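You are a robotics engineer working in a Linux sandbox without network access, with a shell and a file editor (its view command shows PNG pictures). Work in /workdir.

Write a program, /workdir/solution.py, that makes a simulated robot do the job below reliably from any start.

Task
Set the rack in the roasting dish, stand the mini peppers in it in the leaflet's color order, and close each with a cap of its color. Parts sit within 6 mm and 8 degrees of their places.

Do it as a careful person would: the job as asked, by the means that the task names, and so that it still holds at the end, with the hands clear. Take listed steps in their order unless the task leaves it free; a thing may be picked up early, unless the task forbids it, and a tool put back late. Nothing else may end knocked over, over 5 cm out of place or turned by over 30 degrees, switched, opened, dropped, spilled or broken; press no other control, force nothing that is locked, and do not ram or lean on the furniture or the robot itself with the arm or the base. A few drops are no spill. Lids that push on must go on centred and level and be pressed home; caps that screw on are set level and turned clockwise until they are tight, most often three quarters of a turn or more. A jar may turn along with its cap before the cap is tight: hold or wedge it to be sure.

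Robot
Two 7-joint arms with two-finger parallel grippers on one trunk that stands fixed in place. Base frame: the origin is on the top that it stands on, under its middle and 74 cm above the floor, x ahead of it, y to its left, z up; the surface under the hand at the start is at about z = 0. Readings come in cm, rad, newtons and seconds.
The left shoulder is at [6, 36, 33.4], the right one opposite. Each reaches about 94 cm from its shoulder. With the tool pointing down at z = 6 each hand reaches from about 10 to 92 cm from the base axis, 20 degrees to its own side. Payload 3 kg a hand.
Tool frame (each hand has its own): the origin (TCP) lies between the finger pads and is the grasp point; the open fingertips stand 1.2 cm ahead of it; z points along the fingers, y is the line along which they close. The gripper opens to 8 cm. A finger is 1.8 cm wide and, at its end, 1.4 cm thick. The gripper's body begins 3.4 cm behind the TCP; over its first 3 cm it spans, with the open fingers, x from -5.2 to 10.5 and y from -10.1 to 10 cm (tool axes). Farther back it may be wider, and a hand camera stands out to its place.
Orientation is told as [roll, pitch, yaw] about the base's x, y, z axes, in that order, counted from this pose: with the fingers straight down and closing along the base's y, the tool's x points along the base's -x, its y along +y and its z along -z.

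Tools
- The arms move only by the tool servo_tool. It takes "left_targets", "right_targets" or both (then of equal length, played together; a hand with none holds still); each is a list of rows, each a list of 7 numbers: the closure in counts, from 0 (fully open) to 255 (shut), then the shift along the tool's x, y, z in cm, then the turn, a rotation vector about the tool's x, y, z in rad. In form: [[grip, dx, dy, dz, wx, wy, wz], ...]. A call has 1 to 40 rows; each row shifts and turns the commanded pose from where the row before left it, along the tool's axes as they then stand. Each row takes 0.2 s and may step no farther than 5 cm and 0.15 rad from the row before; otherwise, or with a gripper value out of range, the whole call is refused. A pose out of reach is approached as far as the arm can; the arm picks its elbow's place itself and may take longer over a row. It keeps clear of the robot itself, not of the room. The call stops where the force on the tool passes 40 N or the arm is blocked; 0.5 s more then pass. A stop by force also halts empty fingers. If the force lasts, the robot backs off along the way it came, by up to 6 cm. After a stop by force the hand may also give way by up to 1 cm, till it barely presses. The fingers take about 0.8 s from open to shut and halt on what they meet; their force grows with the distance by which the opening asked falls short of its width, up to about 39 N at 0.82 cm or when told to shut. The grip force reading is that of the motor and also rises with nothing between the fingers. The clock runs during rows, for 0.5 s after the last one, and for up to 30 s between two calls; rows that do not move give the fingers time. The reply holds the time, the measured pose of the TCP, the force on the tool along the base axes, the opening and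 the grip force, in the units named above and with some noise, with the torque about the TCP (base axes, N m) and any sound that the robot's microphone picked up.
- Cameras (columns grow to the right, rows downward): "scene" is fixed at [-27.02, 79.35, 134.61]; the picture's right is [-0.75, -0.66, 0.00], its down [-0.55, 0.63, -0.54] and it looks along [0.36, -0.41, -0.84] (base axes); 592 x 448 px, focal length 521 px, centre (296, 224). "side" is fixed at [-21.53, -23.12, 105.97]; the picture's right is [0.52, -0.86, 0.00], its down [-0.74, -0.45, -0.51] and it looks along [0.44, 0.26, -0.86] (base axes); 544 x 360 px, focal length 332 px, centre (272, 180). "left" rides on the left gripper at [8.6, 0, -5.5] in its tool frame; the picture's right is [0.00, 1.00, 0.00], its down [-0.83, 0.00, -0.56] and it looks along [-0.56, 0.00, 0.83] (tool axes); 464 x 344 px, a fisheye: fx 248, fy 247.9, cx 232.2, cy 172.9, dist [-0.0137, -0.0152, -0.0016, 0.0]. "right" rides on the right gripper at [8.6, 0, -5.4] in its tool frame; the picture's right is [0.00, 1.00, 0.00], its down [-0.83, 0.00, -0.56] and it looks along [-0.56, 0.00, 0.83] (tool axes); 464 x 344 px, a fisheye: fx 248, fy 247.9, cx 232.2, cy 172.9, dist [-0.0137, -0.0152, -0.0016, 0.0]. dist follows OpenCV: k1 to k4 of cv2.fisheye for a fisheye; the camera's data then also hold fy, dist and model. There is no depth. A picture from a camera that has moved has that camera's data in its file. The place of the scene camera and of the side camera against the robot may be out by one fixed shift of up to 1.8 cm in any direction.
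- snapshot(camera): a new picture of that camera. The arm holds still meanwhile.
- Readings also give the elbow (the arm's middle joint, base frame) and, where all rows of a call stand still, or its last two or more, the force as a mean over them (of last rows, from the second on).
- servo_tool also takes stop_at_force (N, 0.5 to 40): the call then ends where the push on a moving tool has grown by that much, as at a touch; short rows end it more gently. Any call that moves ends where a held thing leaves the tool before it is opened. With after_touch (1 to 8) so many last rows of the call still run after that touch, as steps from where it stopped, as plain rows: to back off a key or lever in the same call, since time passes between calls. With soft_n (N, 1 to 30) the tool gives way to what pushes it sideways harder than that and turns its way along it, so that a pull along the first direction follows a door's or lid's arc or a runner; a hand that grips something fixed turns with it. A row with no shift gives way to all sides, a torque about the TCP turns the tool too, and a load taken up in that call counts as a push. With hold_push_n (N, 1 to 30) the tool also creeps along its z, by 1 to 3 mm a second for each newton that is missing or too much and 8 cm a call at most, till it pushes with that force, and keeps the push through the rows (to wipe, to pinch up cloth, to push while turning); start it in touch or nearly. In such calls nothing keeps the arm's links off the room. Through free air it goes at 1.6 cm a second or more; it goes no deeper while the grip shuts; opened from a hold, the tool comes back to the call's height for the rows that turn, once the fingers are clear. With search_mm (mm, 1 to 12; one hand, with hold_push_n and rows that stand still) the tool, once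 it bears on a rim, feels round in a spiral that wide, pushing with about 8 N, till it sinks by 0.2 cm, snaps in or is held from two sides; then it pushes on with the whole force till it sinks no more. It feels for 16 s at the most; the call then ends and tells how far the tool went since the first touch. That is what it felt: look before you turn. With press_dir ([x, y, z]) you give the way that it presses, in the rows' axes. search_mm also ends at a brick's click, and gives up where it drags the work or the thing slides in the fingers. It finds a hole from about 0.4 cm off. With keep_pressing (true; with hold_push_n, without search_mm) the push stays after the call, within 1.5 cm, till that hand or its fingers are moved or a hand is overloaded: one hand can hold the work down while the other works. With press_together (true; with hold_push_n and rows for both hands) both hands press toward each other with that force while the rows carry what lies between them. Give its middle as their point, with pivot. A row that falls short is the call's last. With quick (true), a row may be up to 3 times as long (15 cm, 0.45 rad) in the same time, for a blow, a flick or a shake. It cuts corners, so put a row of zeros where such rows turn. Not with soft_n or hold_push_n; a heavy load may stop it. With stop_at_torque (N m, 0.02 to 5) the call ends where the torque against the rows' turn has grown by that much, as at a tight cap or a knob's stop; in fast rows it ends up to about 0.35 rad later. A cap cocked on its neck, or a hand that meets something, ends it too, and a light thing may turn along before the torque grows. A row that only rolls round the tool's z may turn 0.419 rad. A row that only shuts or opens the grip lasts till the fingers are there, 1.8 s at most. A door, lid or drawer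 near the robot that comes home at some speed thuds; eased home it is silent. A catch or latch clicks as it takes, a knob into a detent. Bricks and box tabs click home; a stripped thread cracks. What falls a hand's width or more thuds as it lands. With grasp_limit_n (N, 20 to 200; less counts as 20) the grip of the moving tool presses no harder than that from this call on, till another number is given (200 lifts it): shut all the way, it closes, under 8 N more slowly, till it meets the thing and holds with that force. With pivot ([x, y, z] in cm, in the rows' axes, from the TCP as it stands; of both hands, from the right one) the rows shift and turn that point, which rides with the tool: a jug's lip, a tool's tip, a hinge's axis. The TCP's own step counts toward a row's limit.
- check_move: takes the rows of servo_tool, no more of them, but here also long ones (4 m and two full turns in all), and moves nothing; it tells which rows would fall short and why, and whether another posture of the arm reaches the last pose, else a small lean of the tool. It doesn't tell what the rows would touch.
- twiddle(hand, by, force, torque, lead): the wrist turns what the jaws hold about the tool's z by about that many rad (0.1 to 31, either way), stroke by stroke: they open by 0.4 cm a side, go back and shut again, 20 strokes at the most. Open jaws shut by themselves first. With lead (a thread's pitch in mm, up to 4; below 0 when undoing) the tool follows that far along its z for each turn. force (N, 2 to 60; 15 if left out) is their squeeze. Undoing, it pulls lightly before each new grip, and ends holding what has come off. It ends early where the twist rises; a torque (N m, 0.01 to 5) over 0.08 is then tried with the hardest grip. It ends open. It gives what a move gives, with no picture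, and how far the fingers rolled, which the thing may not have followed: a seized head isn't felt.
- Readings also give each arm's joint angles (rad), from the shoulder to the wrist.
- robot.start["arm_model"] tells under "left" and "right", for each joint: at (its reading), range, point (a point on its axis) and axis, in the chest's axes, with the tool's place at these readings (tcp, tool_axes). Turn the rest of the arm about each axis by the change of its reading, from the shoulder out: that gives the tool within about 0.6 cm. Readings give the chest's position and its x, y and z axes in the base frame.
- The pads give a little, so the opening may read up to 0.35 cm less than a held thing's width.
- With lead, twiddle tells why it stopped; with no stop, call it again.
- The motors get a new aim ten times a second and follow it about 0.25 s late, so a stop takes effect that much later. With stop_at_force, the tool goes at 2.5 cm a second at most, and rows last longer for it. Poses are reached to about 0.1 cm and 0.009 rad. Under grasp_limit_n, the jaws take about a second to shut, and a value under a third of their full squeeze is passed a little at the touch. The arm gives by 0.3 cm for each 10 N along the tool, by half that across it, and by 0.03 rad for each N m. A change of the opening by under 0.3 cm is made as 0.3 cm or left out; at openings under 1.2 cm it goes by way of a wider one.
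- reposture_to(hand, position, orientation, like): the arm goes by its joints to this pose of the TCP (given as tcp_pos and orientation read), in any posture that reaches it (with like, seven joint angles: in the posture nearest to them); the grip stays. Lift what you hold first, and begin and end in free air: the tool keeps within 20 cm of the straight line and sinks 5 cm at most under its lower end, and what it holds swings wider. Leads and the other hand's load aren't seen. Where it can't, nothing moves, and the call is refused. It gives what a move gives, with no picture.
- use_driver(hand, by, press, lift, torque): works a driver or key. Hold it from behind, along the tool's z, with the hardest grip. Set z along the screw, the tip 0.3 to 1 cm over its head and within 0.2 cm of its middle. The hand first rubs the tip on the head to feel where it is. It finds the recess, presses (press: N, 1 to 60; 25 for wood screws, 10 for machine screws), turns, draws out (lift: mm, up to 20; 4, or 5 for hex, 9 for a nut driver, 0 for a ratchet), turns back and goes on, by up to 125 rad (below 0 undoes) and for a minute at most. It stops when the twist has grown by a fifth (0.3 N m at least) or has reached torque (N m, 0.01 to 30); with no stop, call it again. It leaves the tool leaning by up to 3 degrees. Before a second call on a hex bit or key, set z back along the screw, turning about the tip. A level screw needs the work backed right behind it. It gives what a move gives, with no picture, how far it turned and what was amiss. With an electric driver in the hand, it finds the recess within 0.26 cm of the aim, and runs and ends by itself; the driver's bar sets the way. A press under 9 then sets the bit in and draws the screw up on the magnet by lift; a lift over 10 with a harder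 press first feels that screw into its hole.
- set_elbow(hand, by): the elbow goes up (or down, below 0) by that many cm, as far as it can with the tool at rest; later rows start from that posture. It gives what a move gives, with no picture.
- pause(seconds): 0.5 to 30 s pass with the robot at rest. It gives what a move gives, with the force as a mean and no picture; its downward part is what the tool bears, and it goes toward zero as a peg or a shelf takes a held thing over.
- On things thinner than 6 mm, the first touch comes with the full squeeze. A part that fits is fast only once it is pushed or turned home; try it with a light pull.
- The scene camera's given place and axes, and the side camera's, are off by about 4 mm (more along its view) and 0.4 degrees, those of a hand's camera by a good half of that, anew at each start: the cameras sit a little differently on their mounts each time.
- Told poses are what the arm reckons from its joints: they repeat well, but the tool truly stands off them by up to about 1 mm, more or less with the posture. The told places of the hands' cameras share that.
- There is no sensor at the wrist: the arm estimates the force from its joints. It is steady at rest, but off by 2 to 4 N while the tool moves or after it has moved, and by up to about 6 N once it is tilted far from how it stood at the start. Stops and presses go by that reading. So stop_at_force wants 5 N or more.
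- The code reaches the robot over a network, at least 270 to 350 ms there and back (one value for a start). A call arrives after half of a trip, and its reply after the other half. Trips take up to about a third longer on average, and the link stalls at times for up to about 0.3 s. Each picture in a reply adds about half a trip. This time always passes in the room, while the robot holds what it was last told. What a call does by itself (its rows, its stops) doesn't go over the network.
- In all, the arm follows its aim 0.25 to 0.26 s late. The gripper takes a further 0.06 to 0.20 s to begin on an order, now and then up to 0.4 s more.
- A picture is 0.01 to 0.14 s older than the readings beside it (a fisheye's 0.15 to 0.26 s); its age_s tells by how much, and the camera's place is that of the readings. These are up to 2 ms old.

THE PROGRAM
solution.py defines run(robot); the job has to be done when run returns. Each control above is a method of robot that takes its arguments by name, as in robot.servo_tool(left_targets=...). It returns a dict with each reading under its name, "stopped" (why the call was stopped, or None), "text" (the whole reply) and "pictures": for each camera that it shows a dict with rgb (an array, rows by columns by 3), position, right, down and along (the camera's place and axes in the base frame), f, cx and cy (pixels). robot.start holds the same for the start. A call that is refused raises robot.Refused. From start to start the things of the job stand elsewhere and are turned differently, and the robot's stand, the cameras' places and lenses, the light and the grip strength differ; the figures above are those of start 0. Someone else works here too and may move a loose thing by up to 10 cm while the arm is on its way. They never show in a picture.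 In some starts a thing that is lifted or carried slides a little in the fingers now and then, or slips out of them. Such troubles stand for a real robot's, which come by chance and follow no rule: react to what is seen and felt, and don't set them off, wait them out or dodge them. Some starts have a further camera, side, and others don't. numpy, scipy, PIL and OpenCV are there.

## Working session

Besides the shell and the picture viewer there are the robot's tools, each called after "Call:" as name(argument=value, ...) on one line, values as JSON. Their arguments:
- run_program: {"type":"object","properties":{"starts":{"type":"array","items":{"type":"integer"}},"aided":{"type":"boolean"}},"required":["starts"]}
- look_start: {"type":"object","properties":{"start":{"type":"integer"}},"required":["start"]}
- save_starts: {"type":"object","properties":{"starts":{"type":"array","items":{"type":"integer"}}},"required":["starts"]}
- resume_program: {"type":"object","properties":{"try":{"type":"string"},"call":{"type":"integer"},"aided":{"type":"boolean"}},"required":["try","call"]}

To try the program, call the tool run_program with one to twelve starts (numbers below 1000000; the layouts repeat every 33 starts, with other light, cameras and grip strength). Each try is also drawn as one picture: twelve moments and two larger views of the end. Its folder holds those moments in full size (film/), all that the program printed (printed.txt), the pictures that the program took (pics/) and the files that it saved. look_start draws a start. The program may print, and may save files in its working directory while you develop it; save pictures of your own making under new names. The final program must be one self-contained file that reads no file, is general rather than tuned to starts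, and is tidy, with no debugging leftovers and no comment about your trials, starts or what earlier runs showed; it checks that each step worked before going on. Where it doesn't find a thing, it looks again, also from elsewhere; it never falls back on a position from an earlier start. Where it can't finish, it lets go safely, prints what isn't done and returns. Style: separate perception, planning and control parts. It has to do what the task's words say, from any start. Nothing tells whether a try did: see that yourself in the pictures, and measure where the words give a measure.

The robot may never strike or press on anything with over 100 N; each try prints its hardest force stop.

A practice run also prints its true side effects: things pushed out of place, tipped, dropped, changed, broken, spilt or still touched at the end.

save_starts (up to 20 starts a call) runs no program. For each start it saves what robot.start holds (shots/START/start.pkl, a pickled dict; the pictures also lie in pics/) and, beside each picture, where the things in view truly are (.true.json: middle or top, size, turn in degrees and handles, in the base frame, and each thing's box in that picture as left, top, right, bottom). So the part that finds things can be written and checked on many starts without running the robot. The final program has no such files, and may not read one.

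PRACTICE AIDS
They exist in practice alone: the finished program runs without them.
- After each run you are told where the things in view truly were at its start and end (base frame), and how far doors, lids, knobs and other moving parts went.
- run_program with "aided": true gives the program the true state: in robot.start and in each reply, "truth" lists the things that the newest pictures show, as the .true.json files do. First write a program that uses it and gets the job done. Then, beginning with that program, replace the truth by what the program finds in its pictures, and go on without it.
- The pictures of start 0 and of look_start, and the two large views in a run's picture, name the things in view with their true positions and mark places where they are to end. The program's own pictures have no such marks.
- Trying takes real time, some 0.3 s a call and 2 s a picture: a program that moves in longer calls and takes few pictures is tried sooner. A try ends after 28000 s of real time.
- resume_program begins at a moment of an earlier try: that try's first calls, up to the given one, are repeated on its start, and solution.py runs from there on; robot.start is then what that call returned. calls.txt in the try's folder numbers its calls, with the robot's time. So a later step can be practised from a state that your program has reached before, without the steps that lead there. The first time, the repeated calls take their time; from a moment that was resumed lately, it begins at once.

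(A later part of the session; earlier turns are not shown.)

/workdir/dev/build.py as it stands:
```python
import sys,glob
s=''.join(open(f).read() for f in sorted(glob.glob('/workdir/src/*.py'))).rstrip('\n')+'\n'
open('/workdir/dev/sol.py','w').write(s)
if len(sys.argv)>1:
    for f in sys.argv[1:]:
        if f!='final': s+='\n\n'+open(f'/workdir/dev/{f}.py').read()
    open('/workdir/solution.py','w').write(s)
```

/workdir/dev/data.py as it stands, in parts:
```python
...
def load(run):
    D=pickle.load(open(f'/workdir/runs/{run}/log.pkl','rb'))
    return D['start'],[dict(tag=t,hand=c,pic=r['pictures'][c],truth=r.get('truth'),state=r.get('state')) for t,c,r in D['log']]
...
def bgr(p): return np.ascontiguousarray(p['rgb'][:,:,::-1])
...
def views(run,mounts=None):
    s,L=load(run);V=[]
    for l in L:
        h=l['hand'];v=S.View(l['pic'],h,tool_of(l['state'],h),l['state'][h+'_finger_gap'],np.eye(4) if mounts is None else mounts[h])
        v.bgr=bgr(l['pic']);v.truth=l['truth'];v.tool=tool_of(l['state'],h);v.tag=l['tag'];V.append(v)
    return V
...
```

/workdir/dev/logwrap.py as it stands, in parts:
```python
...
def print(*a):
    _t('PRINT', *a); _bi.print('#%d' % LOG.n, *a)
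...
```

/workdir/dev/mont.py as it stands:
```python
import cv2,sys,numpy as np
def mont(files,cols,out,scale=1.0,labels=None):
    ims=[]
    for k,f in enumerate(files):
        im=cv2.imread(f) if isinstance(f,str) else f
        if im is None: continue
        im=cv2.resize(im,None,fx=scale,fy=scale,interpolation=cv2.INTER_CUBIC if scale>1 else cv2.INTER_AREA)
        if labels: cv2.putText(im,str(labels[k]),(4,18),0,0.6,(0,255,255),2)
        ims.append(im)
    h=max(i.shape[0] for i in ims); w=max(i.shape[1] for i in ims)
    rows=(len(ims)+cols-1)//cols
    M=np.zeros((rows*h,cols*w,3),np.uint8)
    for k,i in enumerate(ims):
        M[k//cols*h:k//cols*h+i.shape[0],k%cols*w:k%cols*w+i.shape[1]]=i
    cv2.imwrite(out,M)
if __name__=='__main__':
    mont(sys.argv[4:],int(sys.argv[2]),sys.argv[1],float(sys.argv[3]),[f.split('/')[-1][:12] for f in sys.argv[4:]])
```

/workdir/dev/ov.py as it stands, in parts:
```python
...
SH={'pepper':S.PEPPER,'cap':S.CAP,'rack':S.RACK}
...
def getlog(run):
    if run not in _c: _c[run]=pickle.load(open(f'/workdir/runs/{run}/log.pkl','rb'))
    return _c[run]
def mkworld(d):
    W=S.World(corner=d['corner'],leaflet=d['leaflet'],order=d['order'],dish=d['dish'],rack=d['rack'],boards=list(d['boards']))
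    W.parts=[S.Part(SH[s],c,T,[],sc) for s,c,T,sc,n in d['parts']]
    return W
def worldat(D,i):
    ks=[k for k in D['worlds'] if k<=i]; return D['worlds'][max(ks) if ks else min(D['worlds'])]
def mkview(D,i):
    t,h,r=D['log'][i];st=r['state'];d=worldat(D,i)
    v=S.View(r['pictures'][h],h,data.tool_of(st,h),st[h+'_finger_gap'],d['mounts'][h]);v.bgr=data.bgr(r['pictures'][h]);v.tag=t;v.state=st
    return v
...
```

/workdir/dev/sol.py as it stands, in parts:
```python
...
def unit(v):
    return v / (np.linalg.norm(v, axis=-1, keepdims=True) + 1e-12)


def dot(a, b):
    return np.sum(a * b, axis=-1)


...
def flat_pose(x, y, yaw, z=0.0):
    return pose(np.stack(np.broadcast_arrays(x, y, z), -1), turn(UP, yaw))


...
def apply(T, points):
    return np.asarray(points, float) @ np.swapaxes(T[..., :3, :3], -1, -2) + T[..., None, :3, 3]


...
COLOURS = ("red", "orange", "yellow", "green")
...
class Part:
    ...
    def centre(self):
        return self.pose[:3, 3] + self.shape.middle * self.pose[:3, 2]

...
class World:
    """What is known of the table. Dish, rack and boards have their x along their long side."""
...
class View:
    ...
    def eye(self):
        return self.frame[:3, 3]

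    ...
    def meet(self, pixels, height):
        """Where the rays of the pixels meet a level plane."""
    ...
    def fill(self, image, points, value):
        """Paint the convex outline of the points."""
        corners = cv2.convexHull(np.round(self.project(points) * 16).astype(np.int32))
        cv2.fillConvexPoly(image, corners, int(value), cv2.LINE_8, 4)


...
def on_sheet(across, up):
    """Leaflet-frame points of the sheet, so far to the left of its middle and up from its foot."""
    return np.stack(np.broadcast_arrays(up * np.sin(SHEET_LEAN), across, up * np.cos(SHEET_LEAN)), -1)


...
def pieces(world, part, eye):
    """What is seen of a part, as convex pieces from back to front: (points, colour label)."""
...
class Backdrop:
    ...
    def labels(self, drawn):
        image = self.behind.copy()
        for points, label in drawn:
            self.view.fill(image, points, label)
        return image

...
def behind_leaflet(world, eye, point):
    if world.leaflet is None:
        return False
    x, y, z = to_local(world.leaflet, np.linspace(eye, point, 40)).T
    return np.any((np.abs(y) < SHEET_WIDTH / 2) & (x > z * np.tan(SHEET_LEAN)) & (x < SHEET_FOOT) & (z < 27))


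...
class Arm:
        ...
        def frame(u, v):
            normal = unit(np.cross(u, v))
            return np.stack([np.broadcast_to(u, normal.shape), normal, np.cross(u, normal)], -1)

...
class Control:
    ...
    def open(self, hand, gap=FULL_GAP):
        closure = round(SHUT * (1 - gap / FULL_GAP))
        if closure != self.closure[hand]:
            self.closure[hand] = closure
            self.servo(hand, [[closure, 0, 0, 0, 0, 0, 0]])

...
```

```bash
cd /workdir && grep -v "   servo\|   repos\|choose\|TEXT" /tmp/tr.txt | sed -n '55,100p;165,260p' | cut -c1-215 | sed 's/dish\[[^]]*\]//; s/rack\[[^]]*\]//'
```

```text
#107 t224 c25 look -> pic31 7P 6C   LOAD yellow pepper c[26.88, 15.09, 12.35] tilt1 s0.77 v3 intool[-2.93, -0.01, 3.61]
#107 t224 c25 plan_place -> left tcp[27.0, 15.1, 5.0] z[-0.66, 0.01, -0.75] cost1.0
#109 t230 c25 release yellow pepper c[26.77, 15.1, 3.34] tilt0 s0.77 v3
#112 t234 c25 look -> pic32 8P 6C  
#112 t234 c27 take red pepper c[24.69, -18.68, 3.89] tilt3 s0.94 v3 | left tcp[24.7, -18.7, 5.7] z[-0.13, 0.01, -0.99] cost0.8 | left tcp[35.7, 30.9, 5.1] z[-0.17, -0.04, -0.98] cost0.5
#115 t240 c27 look -> pic33 8P 6C  
#119 t251 c28 plan_place -> left tcp[35.7, 30.9, 5.0] z[-0.17, -0.0, -0.99] cost0.7
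#121 t254 c29 look -> pic34 8P 5C   LOAD red pepper c[35.6, 30.97, 12.03] tilt5 s0.83 v3 intool[-0.47, 0.02, 4.87]
#121 t254 c29 plan_place -> left tcp[35.5, 30.9, 5.3] z[-0.09, 0.0, -1.0] cost1.2
#123 t261 c29 release red pepper c[35.42, 30.93, 3.18] tilt0 s0.83 v3
#126 t264 c29 look -> pic35 8P 5C  
#126 t264 c31 take yellow pepper c[34.62, -10.2, 3.84] tilt4 s0.97 v2 | left tcp[34.6, -10.2, 5.6] z[-0.1, -0.04, -0.99] cost0.8 | left tcp[35.5, 22.9, 5.1] z[-0.15, -0.08, -0.98] cost0.4
#129 t271 c31 look -> pic36 7P 5C  
#129 t271 c31 PRINT Trying again: the yellow pepper is not where it was.
#129 t271 c31 search 
#131 t275 c32 look -> pic37 7P 6C  
#134 t281 c33 look -> pic38 7P 6C  
#137 t287 c34 look -> pic39 7P 6C  
#139 t291 c35 look -> pic40 8P 8C  
#142 t297 c35 look -> pic41 7P 8C  
#144 t299 c35 look -> pic42 7P 8C  
#146 t302 c36 look -> pic43 8P 8C  
#148 t305 c36 look -> pic44 6P 8C  
#151 t311 c38 look -> pic45 5P 8C  
#153 t315 c38 look -> pic46 5P 8C  
#155 t319 c39 look -> pic47 5P 8C  
#157 t322 c39 look -> pic48 5P 8C  
#159 t327 c40 look -> pic49 5P 7C  
#159 t327 c41 take green pepper c[15.08, -26.48, 2.85] tilt1 s0.96 v3 | left tcp[15.3, -26.5, 4.6] z[-0.49, 0.05, -0.87] cost1.8 | left tcp[27.1, 23.0, 5.0] z[-0.5, 0.01, -0.87] cost1.0
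#160 t327 c41 REFUSED reposture_to left [15.3, -26.5, 13.6] [0.43, 1.01, 1.07, 1.73, -0.42, 1.04, 1.49] it found no way there; nothing moved
#162 t331 c41 REFUSED reposture_to left [15.3, -26.5, 13.6] [0.43, 1.01, 1.07, 1.73, -0.42, 1.04, 1.49] it found no way there; nothing moved
#164 t333 c41 REFUSED reposture_to left [15.3, -26.5, 13.6] [0.43, 1.01, 1.07, 1.73, -0.42, 1.04, 1.49] it found no way there; nothing moved
#166 t336 c41 REFUSED reposture_to left [15.3, -26.5, 13.6] [0.43, 1.01, 1.07, 1.73, -0.42, 1.04, 1.49] it found no way there; nothing moved
#168 t337 c41 REFUSED reposture_to left [15.3, -26.5, 13.6] [0.43, 1.01, 1.07, 1.73, -0.42, 1.04, 1.49] it found no way there; nothing moved
#168 t337 c41 PRINT Trying again: the left arm found no free way.
#168 t337 c41 search 
#170 t341 c42 look -> pic50 8P 7C  
#170 t341 c44 take orange pepper c[26.67, 31.35, 3.12] tilt3 s0.69 v3 | right tcp[26.8, 31.3, 4.9] z[-0.17, 0.13, -0.98] cost1.5 | right tcp[27.0, 30.9, 5.1] z[0.0, 0.17, -0.98] cost1.2
#175 t354 c44 look -> pic51 8P 7C  
#179 t365 c45 plan_place -> right tcp[27.1, 30.9, 5.1] z[-0.15, 0.09, -0.99] cost0.3
#181 t367 c45 look -> pic52 7P 7C   LOAD orange pepper c[26.99, 30.86, 12.39] tilt4 s0.95 v3 intool[0.89, -0.0, 4.54]
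#181 t367 c45 plan_place -> right tcp[27.2, 31.0, 5.0] z[-0.18, 0.14, -0.97] cost0.4
#183 t374 c45 release orange pepper c[27.09, 30.98, 3.23] tilt0 s0.95 v3
#186 t377 c45 look -> pic53 8P 7C  
#186 t377 c46 take yellow pepper c[34.61, -10.15, 3.88] tilt2 s0.99 v3 | right tcp[34.6, -10.2, 5.7] z[-0.0, 0.03, -1.0] cost0.7 | right tcp[35.5, 22.8, 5.1] z[0.0, 0.0, -1.0] cost0.3
#189 t384 c47 look -> pic54 8P 7C  
#302 t590 c71 look -> pic84 8P 8C  
#304 t594 c72 look -> pic85 8P 8C  
#308 t600 c72 look -> pic86 8P 8C  
#308 t600 c72 PRINT Trying again: a finger touched something on its way to the green pepper.
#308 t600 c73 take green pepper c[15.14, -26.54, 2.82] tilt0 s0.99 v3 | left tcp[15.2, -26.3, 4.6] z[-0.18, -0.47, -0.86] cost0.7 | left tcp[35.5, 14.7, 5.0] z[-0.35, 0.36, -0.87] cost1.2
#310 t603 c73 look -> pic87 8P 8C  
#314 t613 c73 plan_place -> left tcp[35.5, 14.7, 5.0] z[-0.35, 0.36, -0.86] cost1.3
#316 t618 c75 look -> pic88 8P 8C   LOAD green pepper c[35.12, 15.01, 12.22] tilt5 s0.97 v3 intool[2.19, 0.04, 4.13]
#316 t618 c75 plan_place -> left tcp[35.7, 15.3, 5.0] z[-0.4, -0.42, -0.82] cost2.9
#318 t622 c75 look -> pic89 8P 8C   LOAD green pepper c[35.27, 14.88, 12.18] tilt2 s0.98 v3 intool[2.22, 0.02, 4.19]
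#318 t622 c75 plan_place -> left tcp[36.0, 15.4, 5.1] z[-0.44, -0.42, -0.8] cost2.3
#320 t629 c75 release green pepper c[35.43, 14.94, 3.28] tilt0 s0.98 v3
#323 t632 c75 look -> pic90 8P 8C  
#323 t632 c77 take orange pepper c[33.2, -18.64, 3.78] tilt0 s0.97 v3 | right tcp[33.3, -18.6, 5.6] z[-0.16, -0.04, -0.99] cost0.7 | right tcp[35.4, 6.9, 5.1] z[-0.12, -0.12, -0.98] cost0.8
#328 t644 c78 look -> pic91 7P 8C  
#328 t644 c78 PRINT Trying again: the orange pepper is not where it was.
#328 t644 c78 search 
#331 t649 c80 look -> pic92 5P 9C  
#334 t656 c80 look -> pic93 4P 9C  
#337 t662 c82 look -> pic94 7P 9C  
#339 t666 c83 look -> pic95 7P 9C  
#342 t671 c84 look -> pic96 8P 8C  
#342 t671 c85 take yellow pepper c[35.4, 23.12, 3.38] tilt11 s0.85 v1 | right tcp[35.3, 22.8, 5.1] z[0.04, 0.19, -0.98] cost1.1 | right tcp[35.5, 22.9, 5.1] z[0.0, 0.0, -1.0] cost0.8
#344 t676 c86 look -> pic97 7P 6C  
#348 t688 c86 plan_place -> right tcp[35.4, 22.9, 5.1] z[0.0, 0.0, -1.0] cost0.2
#350 t690 c87 look -> pic98 6P 5C   LOAD yellow pepper c[35.29, 22.93, 12.27] tilt6 s0.93 v2 intool[0.28, 0.05, 4.66]
#350 t690 c87 plan_place -> right tcp[35.6, 22.6, 5.1] z[-0.01, 0.11, -0.99] cost0.4
#352 t697 c87 release yellow pepper c[35.52, 22.99, 3.27] tilt0 s0.93 v2
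#355 t700 c88 look -> pic99 7P 5C  
#355 t700 c88 search 
#359 t710 c89 look -> pic100 7P 6C  
#362 t717 c89 look -> pic101 7P 6C  
#365 t722 c91 look -> pic102 8P 6C  
#365 t722 c93 take orange pepper c[26.74, 31.7, 3.22] tilt19 s0.76 v2 | right tcp[26.8, 31.2, 4.9] z[-0.03, 0.16, -0.99] cost1.7 | right tcp[26.9, 30.9, 5.1] z[0.05, 0.17, -0.98] cost1.4
#370 t735 c94 look -> pic103 8P 5C  
#370 t735 c94 PRINT Trying again: the orange pepper is not where it was.
#370 t735 c96 take orange pepper c[33.17, -18.44, 3.85] tilt6 s0.92 v3 | right tcp[33.2, -18.5, 5.6] z[0.05, -0.06, -1.0] cost1.0 | right tcp[35.3, 7.0, 5.1] z[-0.0, -0.17, -0.98] cost0.4
#372 t741 c96 look -> pic104 8P 5C  
#374 t745 c97 look -> pic105 8P 5C  
#378 t756 c98 plan_place -> right tcp[35.3, 7.0, 5.2] z[0.04, -0.18, -0.98] cost0.6
#380 t759 c98 look -> pic106 7P 5C   LOAD orange pepper c[35.1, 6.97, 12.28] tilt4 s0.79 v3 intool[-0.69, 0.01, 4.74]
#380 t759 c98 plan_place -> right tcp[35.5, 7.1, 5.2] z[0.02, -0.16, -0.99] cost0.4
#382 t765 c98 release orange pepper c[35.4, 6.92, 3.35] tilt0 s0.79 v3
#385 t768 c99 look -> pic107 7P 6C  
#385 t768 c99 search 
#389 t778 c101 look -> pic108 5P 5C  
#392 t785 c101 look -> pic109 5P 5C  
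#395 t791 c104 look -> pic110 7P 5C  
#397 t797 c105 look -> pic111 6P 8C  
#400 t804 c106 look -> pic112 7P 8C  
#402 t807 c106 look -> pic113 7P 8C  
#404 t810 c106 look -> pic114 7P 8C  
#406 t814 c108 look -> pic115 2P 8C  
#409 t821 c109 look -> pic116 3P 8C  
#411 t826 c110 look -> pic117 4P 8C  
#413 t830 c111 look -> pic118 4P 8C  
#415 t834 c112 look -> pic119 4P 8C  
#417 t838 c113 look -> pic120 6P 7C  
#417 t838 c113 PRINT Trying again: no pepper can be brought to its place.
#417 t838 c113 search 
#419 t842 c117 look -> pic121 3P 8C  
#422 t851 c117 look -> pic122 3P 8C  
#425 t857 c120 look -> pic123 6P 8C  
#427 t863 c122 look -> pic124 7P 8C  
#430 t870 c122 look -> pic125 7P 8C  
#432 t873 c122 look -> pic126 7P 8C  
#434 t877 c123 look -> pic127 7P 8C  
#436 t881 c124 look -> pic128 3P 8C  
#439 t888 c126 look -> pic129 6P 8C  
#441 t893 c128 look -> pic130 7P 8C  
#443 t897 c128 look -> pic131 7P 8C  
#445 t900 c129 look -> pic132 7P 8C  
#447 t905 c131 look -> pic133 8P 7C  
#447 t905 c133 take red pepper c[26.34, 7.19, 3.35] tilt3 s0.95 v1 | left tcp[26.5, 7.1, 5.1] z[-0.17, 0.14, -0.97] cost0.8 | left tcp[35.6, 30.7, 5.1] z[-0.17, 0.05, -0.98] cost0.6
#450 t913 c135 look -> pic134 6P 7C  
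#450 t913 c135 PRINT Trying again: the red pepper can't be taken as it lies.
#450 t913 c135 search 
#452 t918 c138 look -> pic135 8P 6C  
#452 t918 c139 take orange pepper c[27.07, 31.76, 3.25] tilt21 s0.77 v2 | right tcp[26.9, 31.2, 4.9] z[0.04, 0.19, -0.98] cost1.7 | right tcp[26.9, 30.7, 5.1] z[0.05, 0.17, -0.98] cost1.4
#457 t930 c140 look -> pic136 7P 5C  
#457 t930 c140 PRINT Trying again: the orange pepper is not where it was.
#457 t930 c140 search 
#461 t940 c142 look -> pic137 4P 5C  
#464 t948 c143 look -> pic138 5P 5C  
#467 t955 c146 look -> pic139 7P 5C  
#469 t962 c148 look -> pic140 8P 7C  
#472 t968 c148 look -> pic141 9P 7C  
#474 t972 c148 look -> pic142 9P 7C  
#476 t974 c149 look -> pic143 9P 7C  
#478 t978 c150 look -> pic144 6P 7C  
#481 t985 c152 look -> pic145 5P 7C  
#483 t990 c154 look -> pic146 6P 7C  
#485 t995 c155 look -> pic147 6P 8C  
#487 t998 c155 look -> pic148 6P 8C  
#489 t1002 c157 look -> pic149 7P 8C  
#489 t1002 c158 take red pepper c[26.43, 7.22, 3.32] tilt3 s0.95 v2 | left tcp[26.5, 7.1, 5.1] z[-0.16, 0.16, -0.97] cost0.8 | left tcp[35.6, 30.7, 5.1] z[-0.17, -0.04, -0.98] cost0.6
```

```bash
cd /workdir && export OMP_NUM_THREADS=1; cat > dev/maps.py <<'EOF'
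import sys;sys.path.insert(0,'/workdir/dev')
from ov import *
def cmap(v):
    c=v.colours;return np.clip(np.stack([c[S.DULL]*60,c[S.YELLOW]*255+c[S.GREEN]*200+c[S.DULL]*60,c[S.WARM]*255+c[S.YELLOW]*255+c[S.DULL]*60],-1),0,255).astype(np.uint8)
if __name__=='__main__':
    D=getlog(sys.argv[1]);ims=[];lab=[]
    for i in map(int,sys.argv[4:]):
        v=mkview(D,i);ims+=[v.bgr,cmap(v)];lab+=[i,'']
    mont(ims,int(sys.argv[2]),'/workdir/view/a.png',float(sys.argv[3]),lab)
EOF
python3 dev/build.py; python3 dev/maps.py 009_start0 4 1.0 11 36 44 92 93 103 108 115
```

```text
(no output)
```

View /workdir/view/a.png

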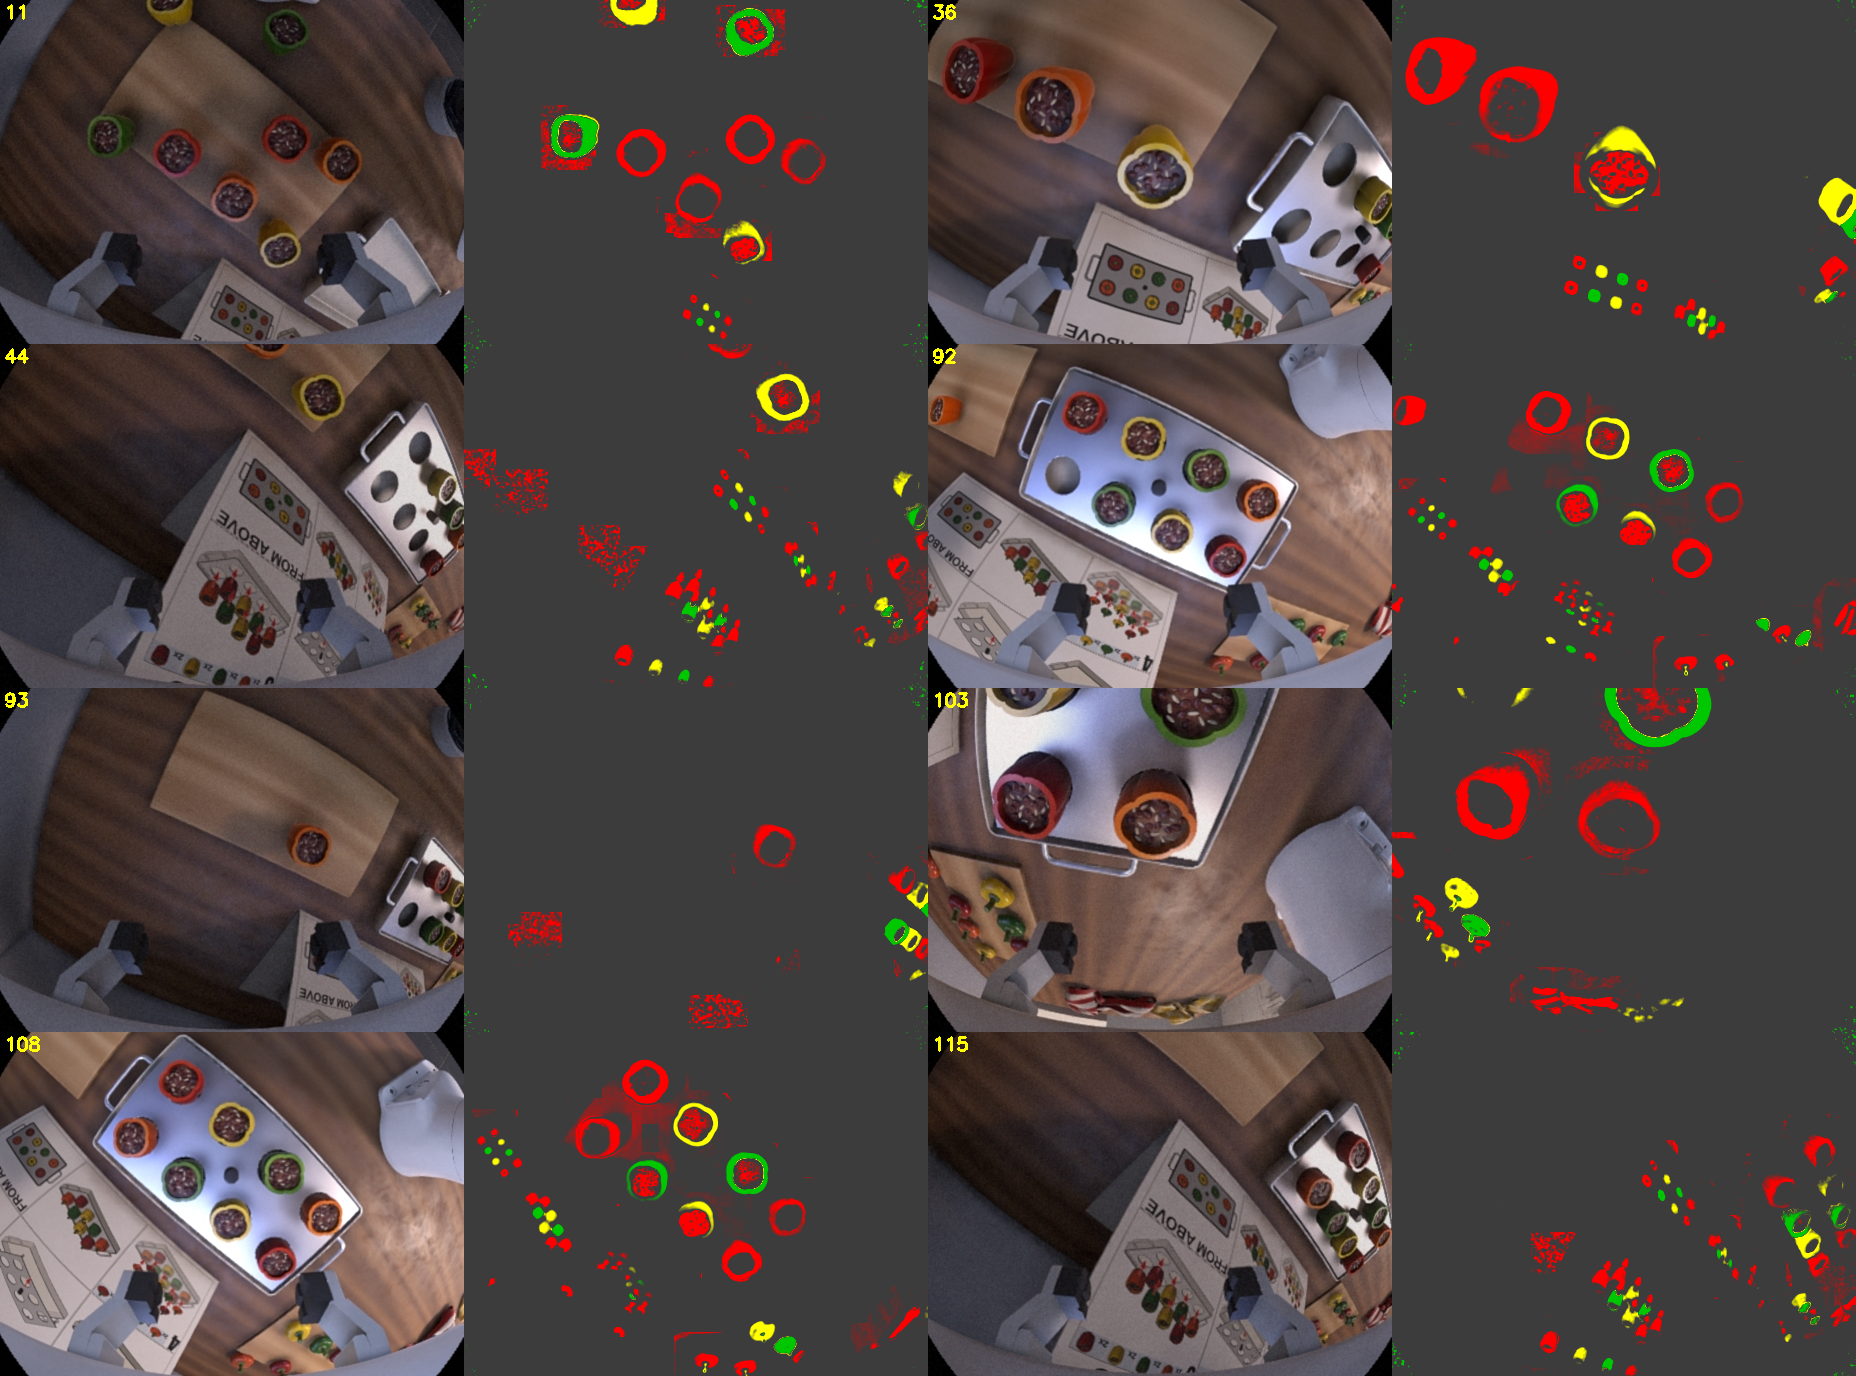

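```bash
cd /workdir && export OMP_NUM_THREADS=1; cat dev/evalparts.py | head -60; grep "release\|take " /tmp/tr.txt | cut -c1-90 | awk '/release/{print prev; print} {prev=$0}' | head -40; python3 -c "import matplotlib; print(matplotlib.__version__)"; python3 -c "import sklearn" ; python3 -c "import torch"
```

```text
import sys,time;sys.path.insert(0,'/workdir/dev')
from data import *
np.set_printoptions(precision=1,suppress=True,linewidth=200)
def tcentre(p): return p.pose[:3,3]+p.pose[:3,2]*(2.8 if p.shape is S.PEPPER else 1.95)
def draw(W,v,parts,sc=1):
    im=bright(v.bgr)
    if sc!=1: im=cv2.resize(im,None,fx=sc,fy=sc,interpolation=cv2.INTER_CUBIC)
    for p in parts:
        if S.dot(S.unit(p.centre-v.eye),v.frame[:3,2])<0.3: continue
        for pts,l in S.pieces(W,p,v.eye):
            h=cv2.convexHull((((v.project(pts)+0.5)*sc-0.5)*16).astype(np.int32));cv2.polylines(im,[h],True,(255,255,255) if p.shape is S.PEPPER else (255,255,0),1,cv2.LINE_AA,4)
        u=v.project(p.centre)*sc;cv2.putText(im,'%s%d'%(p.colour[0],p.score*100),(int(u[0])+10,int(u[1])-10),0,0.4,(0,255,255),1)
    return im
def compare(parts,T):
    out=[];used=set();E=[]
    for t in T:
        n=t['name'].split()
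        if n[0] not in S.COLOURS: continue
        sh=S.PEPPER if n[1]=='mini' else S.CAP
        c=[p for p in parts if np.linalg.norm(tcentre(p)-t['centre'])<3]
        if not c: out.append('MISS %s %s'%(t['name'],t['centre']));continue
        p=min(c,key=lambda p:np.linalg.norm(tcentre(p)-t['centre']));used.add(p);e=tcentre(p)-t['centre'];dt=np.degrees(S.tilt_of(p.pose))-t['tilt']
        if p.shape is not sh or p.colour!=n[0]: out.append('WRONG %s as %s %s'%(t['name'],p,t['centre']));continue
        E.append((sh is S.CAP,*e,dt,p.score,t['tilt'],(np.degrees(S.yaw_of(p.pose))-t['yaw']+45)%90-45))
        if np.linalg.norm(e)>0.7 or abs(dt)>10: out.append('OFF %s %s e=%s dt=%.0f(%d) n%d'%(p,t['centre'],e,dt,t['tilt'],len(p.views)))
    ex=[p for p in parts if p not in used];tw=[round(p.score*100) for p in ex if p.centre[1]>84 or (p.centre[1]>72 and p.centre[0]<37)];ex=['%s %s %.2f'%(p,p.centre,p.score) for p in ex if not(p.centre[1]>84 or (p.centre[1]>72 and p.centre[0]<37))]
    if len(ex)!=2: out.append('EXTRA '+'; '.join(ex))
    if tw: out.append('towel %s'%tw)
    return out,E
def job(r):
    M=pickle.load(open('/tmp/mounts.pkl','rb'));WW=pickle.load(open('/tmp/worlds.pkl','rb'))
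    V=views(r,dict(left=M[r],right=M.get(r+'r',np.eye(4))));W=S.World(**WW[r]);t=time.time();txt=[];ims=[]
    for k,v in enumerate(V):
        S.update_parts(W,v,V[max(0,k-4):k]);ims.append(draw(W,v,W.parts))
        if k in (2,13) and len(sys.argv)>1 or k==13:
            out,E=compare(W.parts,truth(r));txt.append('%s @%d %.0fs %s'%(r[4:],k,time.time()-t,' | '.join(out)))
    mont(ims,4,'/workdir/view/p_%s.png'%r,1)
    return '\n'.join(txt),E,[(p.shape.name,p.colour,p.pose) for p in W.parts]
if __name__=='__main__':
    from multiprocessing import Pool
    cv2.setNumThreads(1)
    R=Pool(2).map(job,RUNS);E=np.array([e for _,x,_ in R for e in x],float)
    pickle.dump({r:x[2] for r,x in zip(RUNS,R)},open('/tmp/parts.pkl','wb'))
    print('\n'.join(t for t,_,_ in R));np.set_printoptions(precision=2)
    for c in (0,1): e=E[E[:,0]==c];print(c,len(e),'mean',e[:,1:6].mean(0),'sd',e[:,1:6].std(0),'min score',e[:,5].min(),'spin',np.percentile(e[e[:,6]==0,7],[10,25,50,75,90]))
#31 t61 c12 take steel rack c[27.26, 58.14, 2.4] tilt0 s0.00 v0 | left tcp[27.3, 58.1, 4.4
#45 t89 c13 release steel rack c[31.16, 18.91, 2.85] tilt0 s0.85 v0
#51 t98 c15 take orange pepper c[22.13, -11.94, 3.85] tilt8 s0.96 v3 | right tcp[22.3, -12
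#66 t135 c18 release orange pepper c[26.88, 31.03, 3.26] tilt0 s0.77 v3
#80 t160 c21 take green pepper c[37.28, -34.54, 3.74] tilt4 s0.98 v3 | right tcp[37.2, -34
#94 t194 c22 release green pepper c[26.81, 23.14, 3.22] tilt0 s0.91 v3
#97 t197 c23 take yellow pepper c[20.55, -38.81, 3.93] tilt2 s0.99 v3 | left tcp[20.8, -38
#109 t230 c25 release yellow pepper c[26.77, 15.1, 3.34] tilt0 s0.77 v3
#112 t234 c27 take red pepper c[24.69, -18.68, 3.89] tilt3 s0.94 v3 | left tcp[24.7, -18.7
#123 t261 c29 release red pepper c[35.42, 30.93, 3.18] tilt0 s0.83 v3
#170 t341 c44 take orange pepper c[26.67, 31.35, 3.12] tilt3 s0.69 v3 | right tcp[26.8, 31
#183 t374 c45 release orange pepper c[27.09, 30.98, 3.23] tilt0 s0.95 v3
#186 t377 c46 take yellow pepper c[34.61, -10.15, 3.88] tilt2 s0.99 v3 | right tcp[34.6, -
#197 t404 c48 release yellow pepper c[35.42, 22.99, 3.28] tilt0 s0.96 v3
#207 t423 c51 take orange pepper c[27.21, 31.43, 3.57] tilt18 s0.81 v1 | right tcp[27.6, 3
#221 t456 c52 release orange pepper c[26.9, 31.03, 3.28] tilt0 s0.93 v2
#224 t460 c54 take red pepper c[33.35, -26.56, 3.85] tilt1 s0.96 v3 | right tcp[33.4, -26.
#236 t487 c55 release red pepper c[26.68, 7.13, 3.33] tilt0 s0.88 v3
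#308 t600 c73 take green pepper c[15.14, -26.54, 2.82] tilt0 s0.99 v3 | left tcp[15.2, -26
#320 t629 c75 release green pepper c[35.43, 14.94, 3.28] tilt0 s0.98 v3
#342 t671 c85 take yellow pepper c[35.4, 23.12, 3.38] tilt11 s0.85 v1 | right tcp[35.3, 22
#352 t697 c87 release yellow pepper c[35.52, 22.99, 3.27] tilt0 s0.93 v2
#370 t735 c96 take orange pepper c[33.17, -18.44, 3.85] tilt6 s0.92 v3 | right tcp[33.2, -
#382 t765 c98 release orange pepper c[35.4, 6.92, 3.35] tilt0 s0.79 v3
#616 t1267 c216 take orange pepper c[24.4, 58.78, 2.37] tilt85 s0.96 v1 | left tcp[22.7, 5
#637 t1304 c218 release orange pepper c[28.03, 62.1, 2.91] tilt0 s0.99 v2
#640 t1307 c220 take orange pepper c[28.0, 62.04, 2.9] tilt1 s0.89 v1 | left tcp[28.0, 62.
#652 t1337 c222 release orange pepper c[35.22, 6.81, 3.31] tilt0 s0.86 v2
#923 t1912 c353 take orange pepper c[26.66, 30.87, 3.29] tilt8 s0.78 v1 | left tcp[27.0, 3
#934 t1938 c354 release orange pepper c[26.96, 30.13, 3.37] tilt0 s0.68 v2
#996 t2069 c378 take orange pepper c[26.94, 30.65, 3.01] tilt5 s0.85 v3 | right tcp[27.1, 
#1008 t2101 c380 release orange pepper c[26.9, 30.56, 3.22] tilt0 s0.94 v3Traceback (most recent call last):
  File "<string>", line 1, in <module>
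    import matplotlib; print(matplotlib.__version__)
    ^^^^^^^^^^^^^^^^^
ModuleNotFoundError: No module named 'matplotlib'
Traceback (most recent call last):
  File "<string>", line 1, in <module>
    import sklearn
ModuleNotFoundError: No module named 'sklearn'
Traceback (most recent call last):
  File "<string>", line 1, in <module>
    import torch
ModuleNotFoundError: No module named 'torch'
```

```bash
cd /workdir && export OMP_NUM_THREADS=1; cat > dev/labels.py <<'EOF'
"""labelled pictures: list of (name, rgb, label image) ; 0-3 colours, 4 stuffing, 5 background, 255 unknown"""
import sys;sys.path.insert(0,'/workdir/dev')
from ov import *
def label(W,v,parts):
    L=np.full(v.blind.shape,5,np.uint8)
    if W.leaflet is not None:
        for a in np.arange(-22,22,4):
            for u in np.arange(0,30,4):
                pts=S.apply(W.leaflet,S.on_sheet(np.array([a,a+4,a+4,a]),np.array([u,u,u+4,u+4])))
                if S.dot(S.unit(pts-v.eye),v.frame[:3,2]).min()>0.2: v.fill(L,pts,255)
    r,c=np.indices(L.shape);g=v.meet(np.stack([c,r],-1),1.0);L[(g[...,1]>74)|(np.linalg.norm(g-v.eye,axis=-1)>70)]=255
    for p in sorted(parts,key=lambda p:-np.linalg.norm(p.centre-v.eye)):
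        if S.dot(S.unit(p.centre-v.eye),v.frame[:3,2])<0.3: continue
        far=np.linalg.norm(p.centre-v.eye)>45 or S.behind_leaflet(W,v.eye,p.centre)
        for pts,l in S.pieces(W,p,v.eye):
            v.fill(L,pts,255 if far or l==S.UNSURE or (p.shape is S.CAP and l==S.DULL) else 4 if l==S.DULL else S.COLOURS.index(p.colour))
    k=np.ones((5,5),np.uint8);k3=np.ones((3,3),np.uint8)
    out=np.where(cv2.morphologyEx(L,cv2.MORPH_GRADIENT,k3)>0,255,L).astype(np.uint8)
    out[(L==5)&(cv2.erode(L,np.ones((7,7)))<5)]=255
    out[(L==4)&(cv2.morphologyEx(L,cv2.MORPH_GRADIENT,k)>0)]=255
    out[cv2.dilate(v.blind,k)>0]=255
    return out
def run9():
    D=getlog('009_start0');d=worldat(D,13);parts=mkworld(d).parts
    def up(c,x,y,z=1.0): return S.Part(S.PEPPER,c,S.flat_pose(x,y,0,z))
    parts=[p for p in parts if not(p.colour=='orange' and p.shape is S.PEPPER)]
    P={'o1':up('orange',22.2,-12.0),'o2':up('orange',33.3,-18.55),'y2':up('yellow',34.6,-10.2)};parts+=list(P.values())
    def near(x,y): return min(parts,key=lambda p:np.linalg.norm(p.centre[:2]-(x,y)))
    moves=[(60,67,P['o1'],(26.9,30.9)),(88,95,near(37.3,-34.5),(26.8,23.0)),(104,110,near(20.5,-38.8),(26.8,15.0)),(118,124,near(24.7,-18.7),(35.45,30.9)),
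      (178,184,P['o1'],(27.0,30.95)),(192,198,P['y2'],(35.4,22.9)),(214,222,P['o1'],(26.9,31.0)),(230,237,near(33.3,-26.6),(26.6,7.1)),(313,321,near(15.1,-26.5),(35.4,14.85)),(347,353,P['y2'],(35.45,22.9)),(377,383,P['o2'],(35.4,6.9))]
    for i,(t,h,r) in enumerate(D['log']):
        n=int(t[1:])
        if n>555: break
        d=worldat(D,i);W=mkworld(d);cur=[]
        for p in parts:
            q=p
            for a,b,m,xy in moves:
                if m is p and n>=b: q=up(p.colour,*xy,0.4)
                elif m is p and n>=a: q=S.Part(S.PEPPER,p.colour,d['load'][2]) if d['load'] else None
            if q: cur.append(q)
        if d['load'] and d['load'][0]=='rack': continue
        W.parts=cur;yield '009:%d'%i,W,mkview(D,i)
def older():
    M=pickle.load(open('/workdir/dev/mounts.pkl','rb'));WW=pickle.load(open('/workdir/dev/worlds.pkl','rb'));PP=pickle.load(open('/workdir/dev/parts.pkl','rb'))
    for r in data.RUNS:
        W=S.World(**WW[r]);W.parts=[S.Part(SH[s],c,T) for s,c,T in PP[r] if T[1,3]<78]
        for i,v in enumerate(data.views(r,dict(left=M[r],right=M.get(r+'r',np.eye(4))))): yield '%s:%d'%(r,i),W,v
def allsets():
    yield from run9()
    yield from older()
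if __name__=='__main__':
    out=[(n,np.ascontiguousarray(v.bgr[:,:,::-1]),label(W,v,W.parts),v.blind) for n,W,v in allsets()]
    pickle.dump(out,open('/tmp/labels.pkl','wb'));print(len(out))
    pal=np.zeros((256,3),np.uint8);pal[:6]=[(0,0,255),(0,128,255),(0,255,255),(0,255,0),(128,0,128),(90,90,90)]
    ims=[]
    for k in (20,22,90,106,170,200,250,290): ims+=[out[k][1][:,:,::-1].copy(),pal[out[k][2]]]
    mont(ims,4,'/workdir/view/a.png',0.8)
EOF
python3 dev/labels.py
```

```text
315
```

View /workdir/view/a.png

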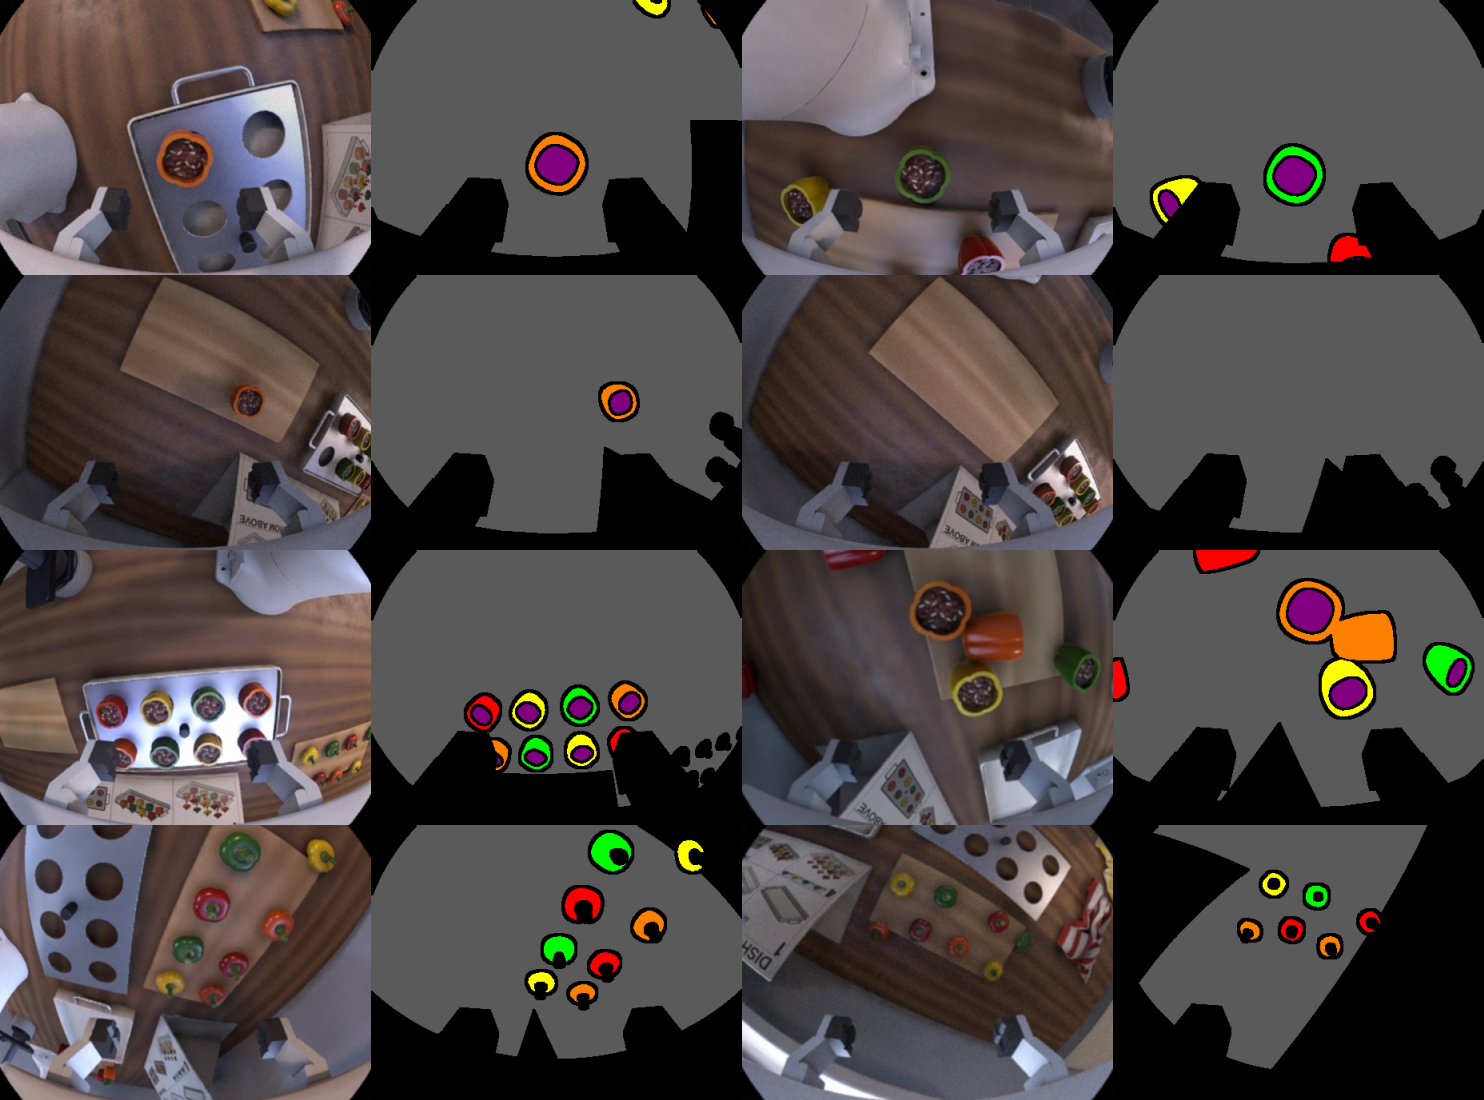

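```bash
cd /workdir && export OMP_NUM_THREADS=1; cat > dev/scatter.py <<'EOF'
import sys,pickle,cv2,numpy as np;sys.path.insert(0,'/workdir/dev')
from mont import mont
rng=np.random.default_rng(0)
X=[];Y=[];G=[];Wd=[]
for k,(n,rgb,L,blind) in enumerate(pickle.load(open('/tmp/labels.pkl','rb'))):
    im=cv2.GaussianBlur(rgb.astype(np.float32),(0,0),0.7)
    for c in range(6):
        r,cc=np.nonzero(L==c)
        if len(r)==0: continue
        s=rng.choice(len(r),min(len(r),3000 if c==5 else 500),replace=False)
        X.append(np.c_[im[r[s],cc[s]],r[s],cc[s]]);Y.append(np.full(len(s),c));G.append(np.full(len(s),k))
X,Y,G=map(np.concatenate,(X,Y,G));np.savez('/tmp/px.npz',X=X,Y=Y,G=G)
r,g,b=X[:,:3].T;val=X[:,:3].max(1)+6;u=(r-g)/val;v=(g-b)/val
pal=np.array([(0,0,255),(0,140,255),(0,255,255),(0,255,0),(255,0,255),(200,200,200)],float);ims=[];lab=[]
for lo,hi in ((0,45),(45,75),(75,110),(110,150),(150,200),(200,300)):
    m=(val>=lo)&(val<hi);im=np.zeros((520,520,3))
    for c in range(6):
        s=m&(Y==c);H=np.histogram2d(v[s],u[s],(130,130),((-0.4,0.9),(-0.4,0.9)))[0][::-1]
        H=cv2.resize(np.clip(np.log1p(H/2)/4,0,1),None,fx=4,fy=4,interpolation=cv2.INTER_NEAREST);im+=H[...,None]*pal[c]*0.75
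    im=np.clip(im,0,255).astype(np.uint8)
    for t in np.arange(-0.4,0.9,0.2):
        x=int(round((t+0.4)*400));im[:,x]|=60;im[519-x]|=60
    im[:,160]|=120;im[519-160]|=120
    ims.append(im);lab.append(f'{lo}-{hi}')
mont(ims,3,'/workdir/view/a.png',1,lab)
EOF
python3 dev/scatter.py
```

```text
(no output)
```

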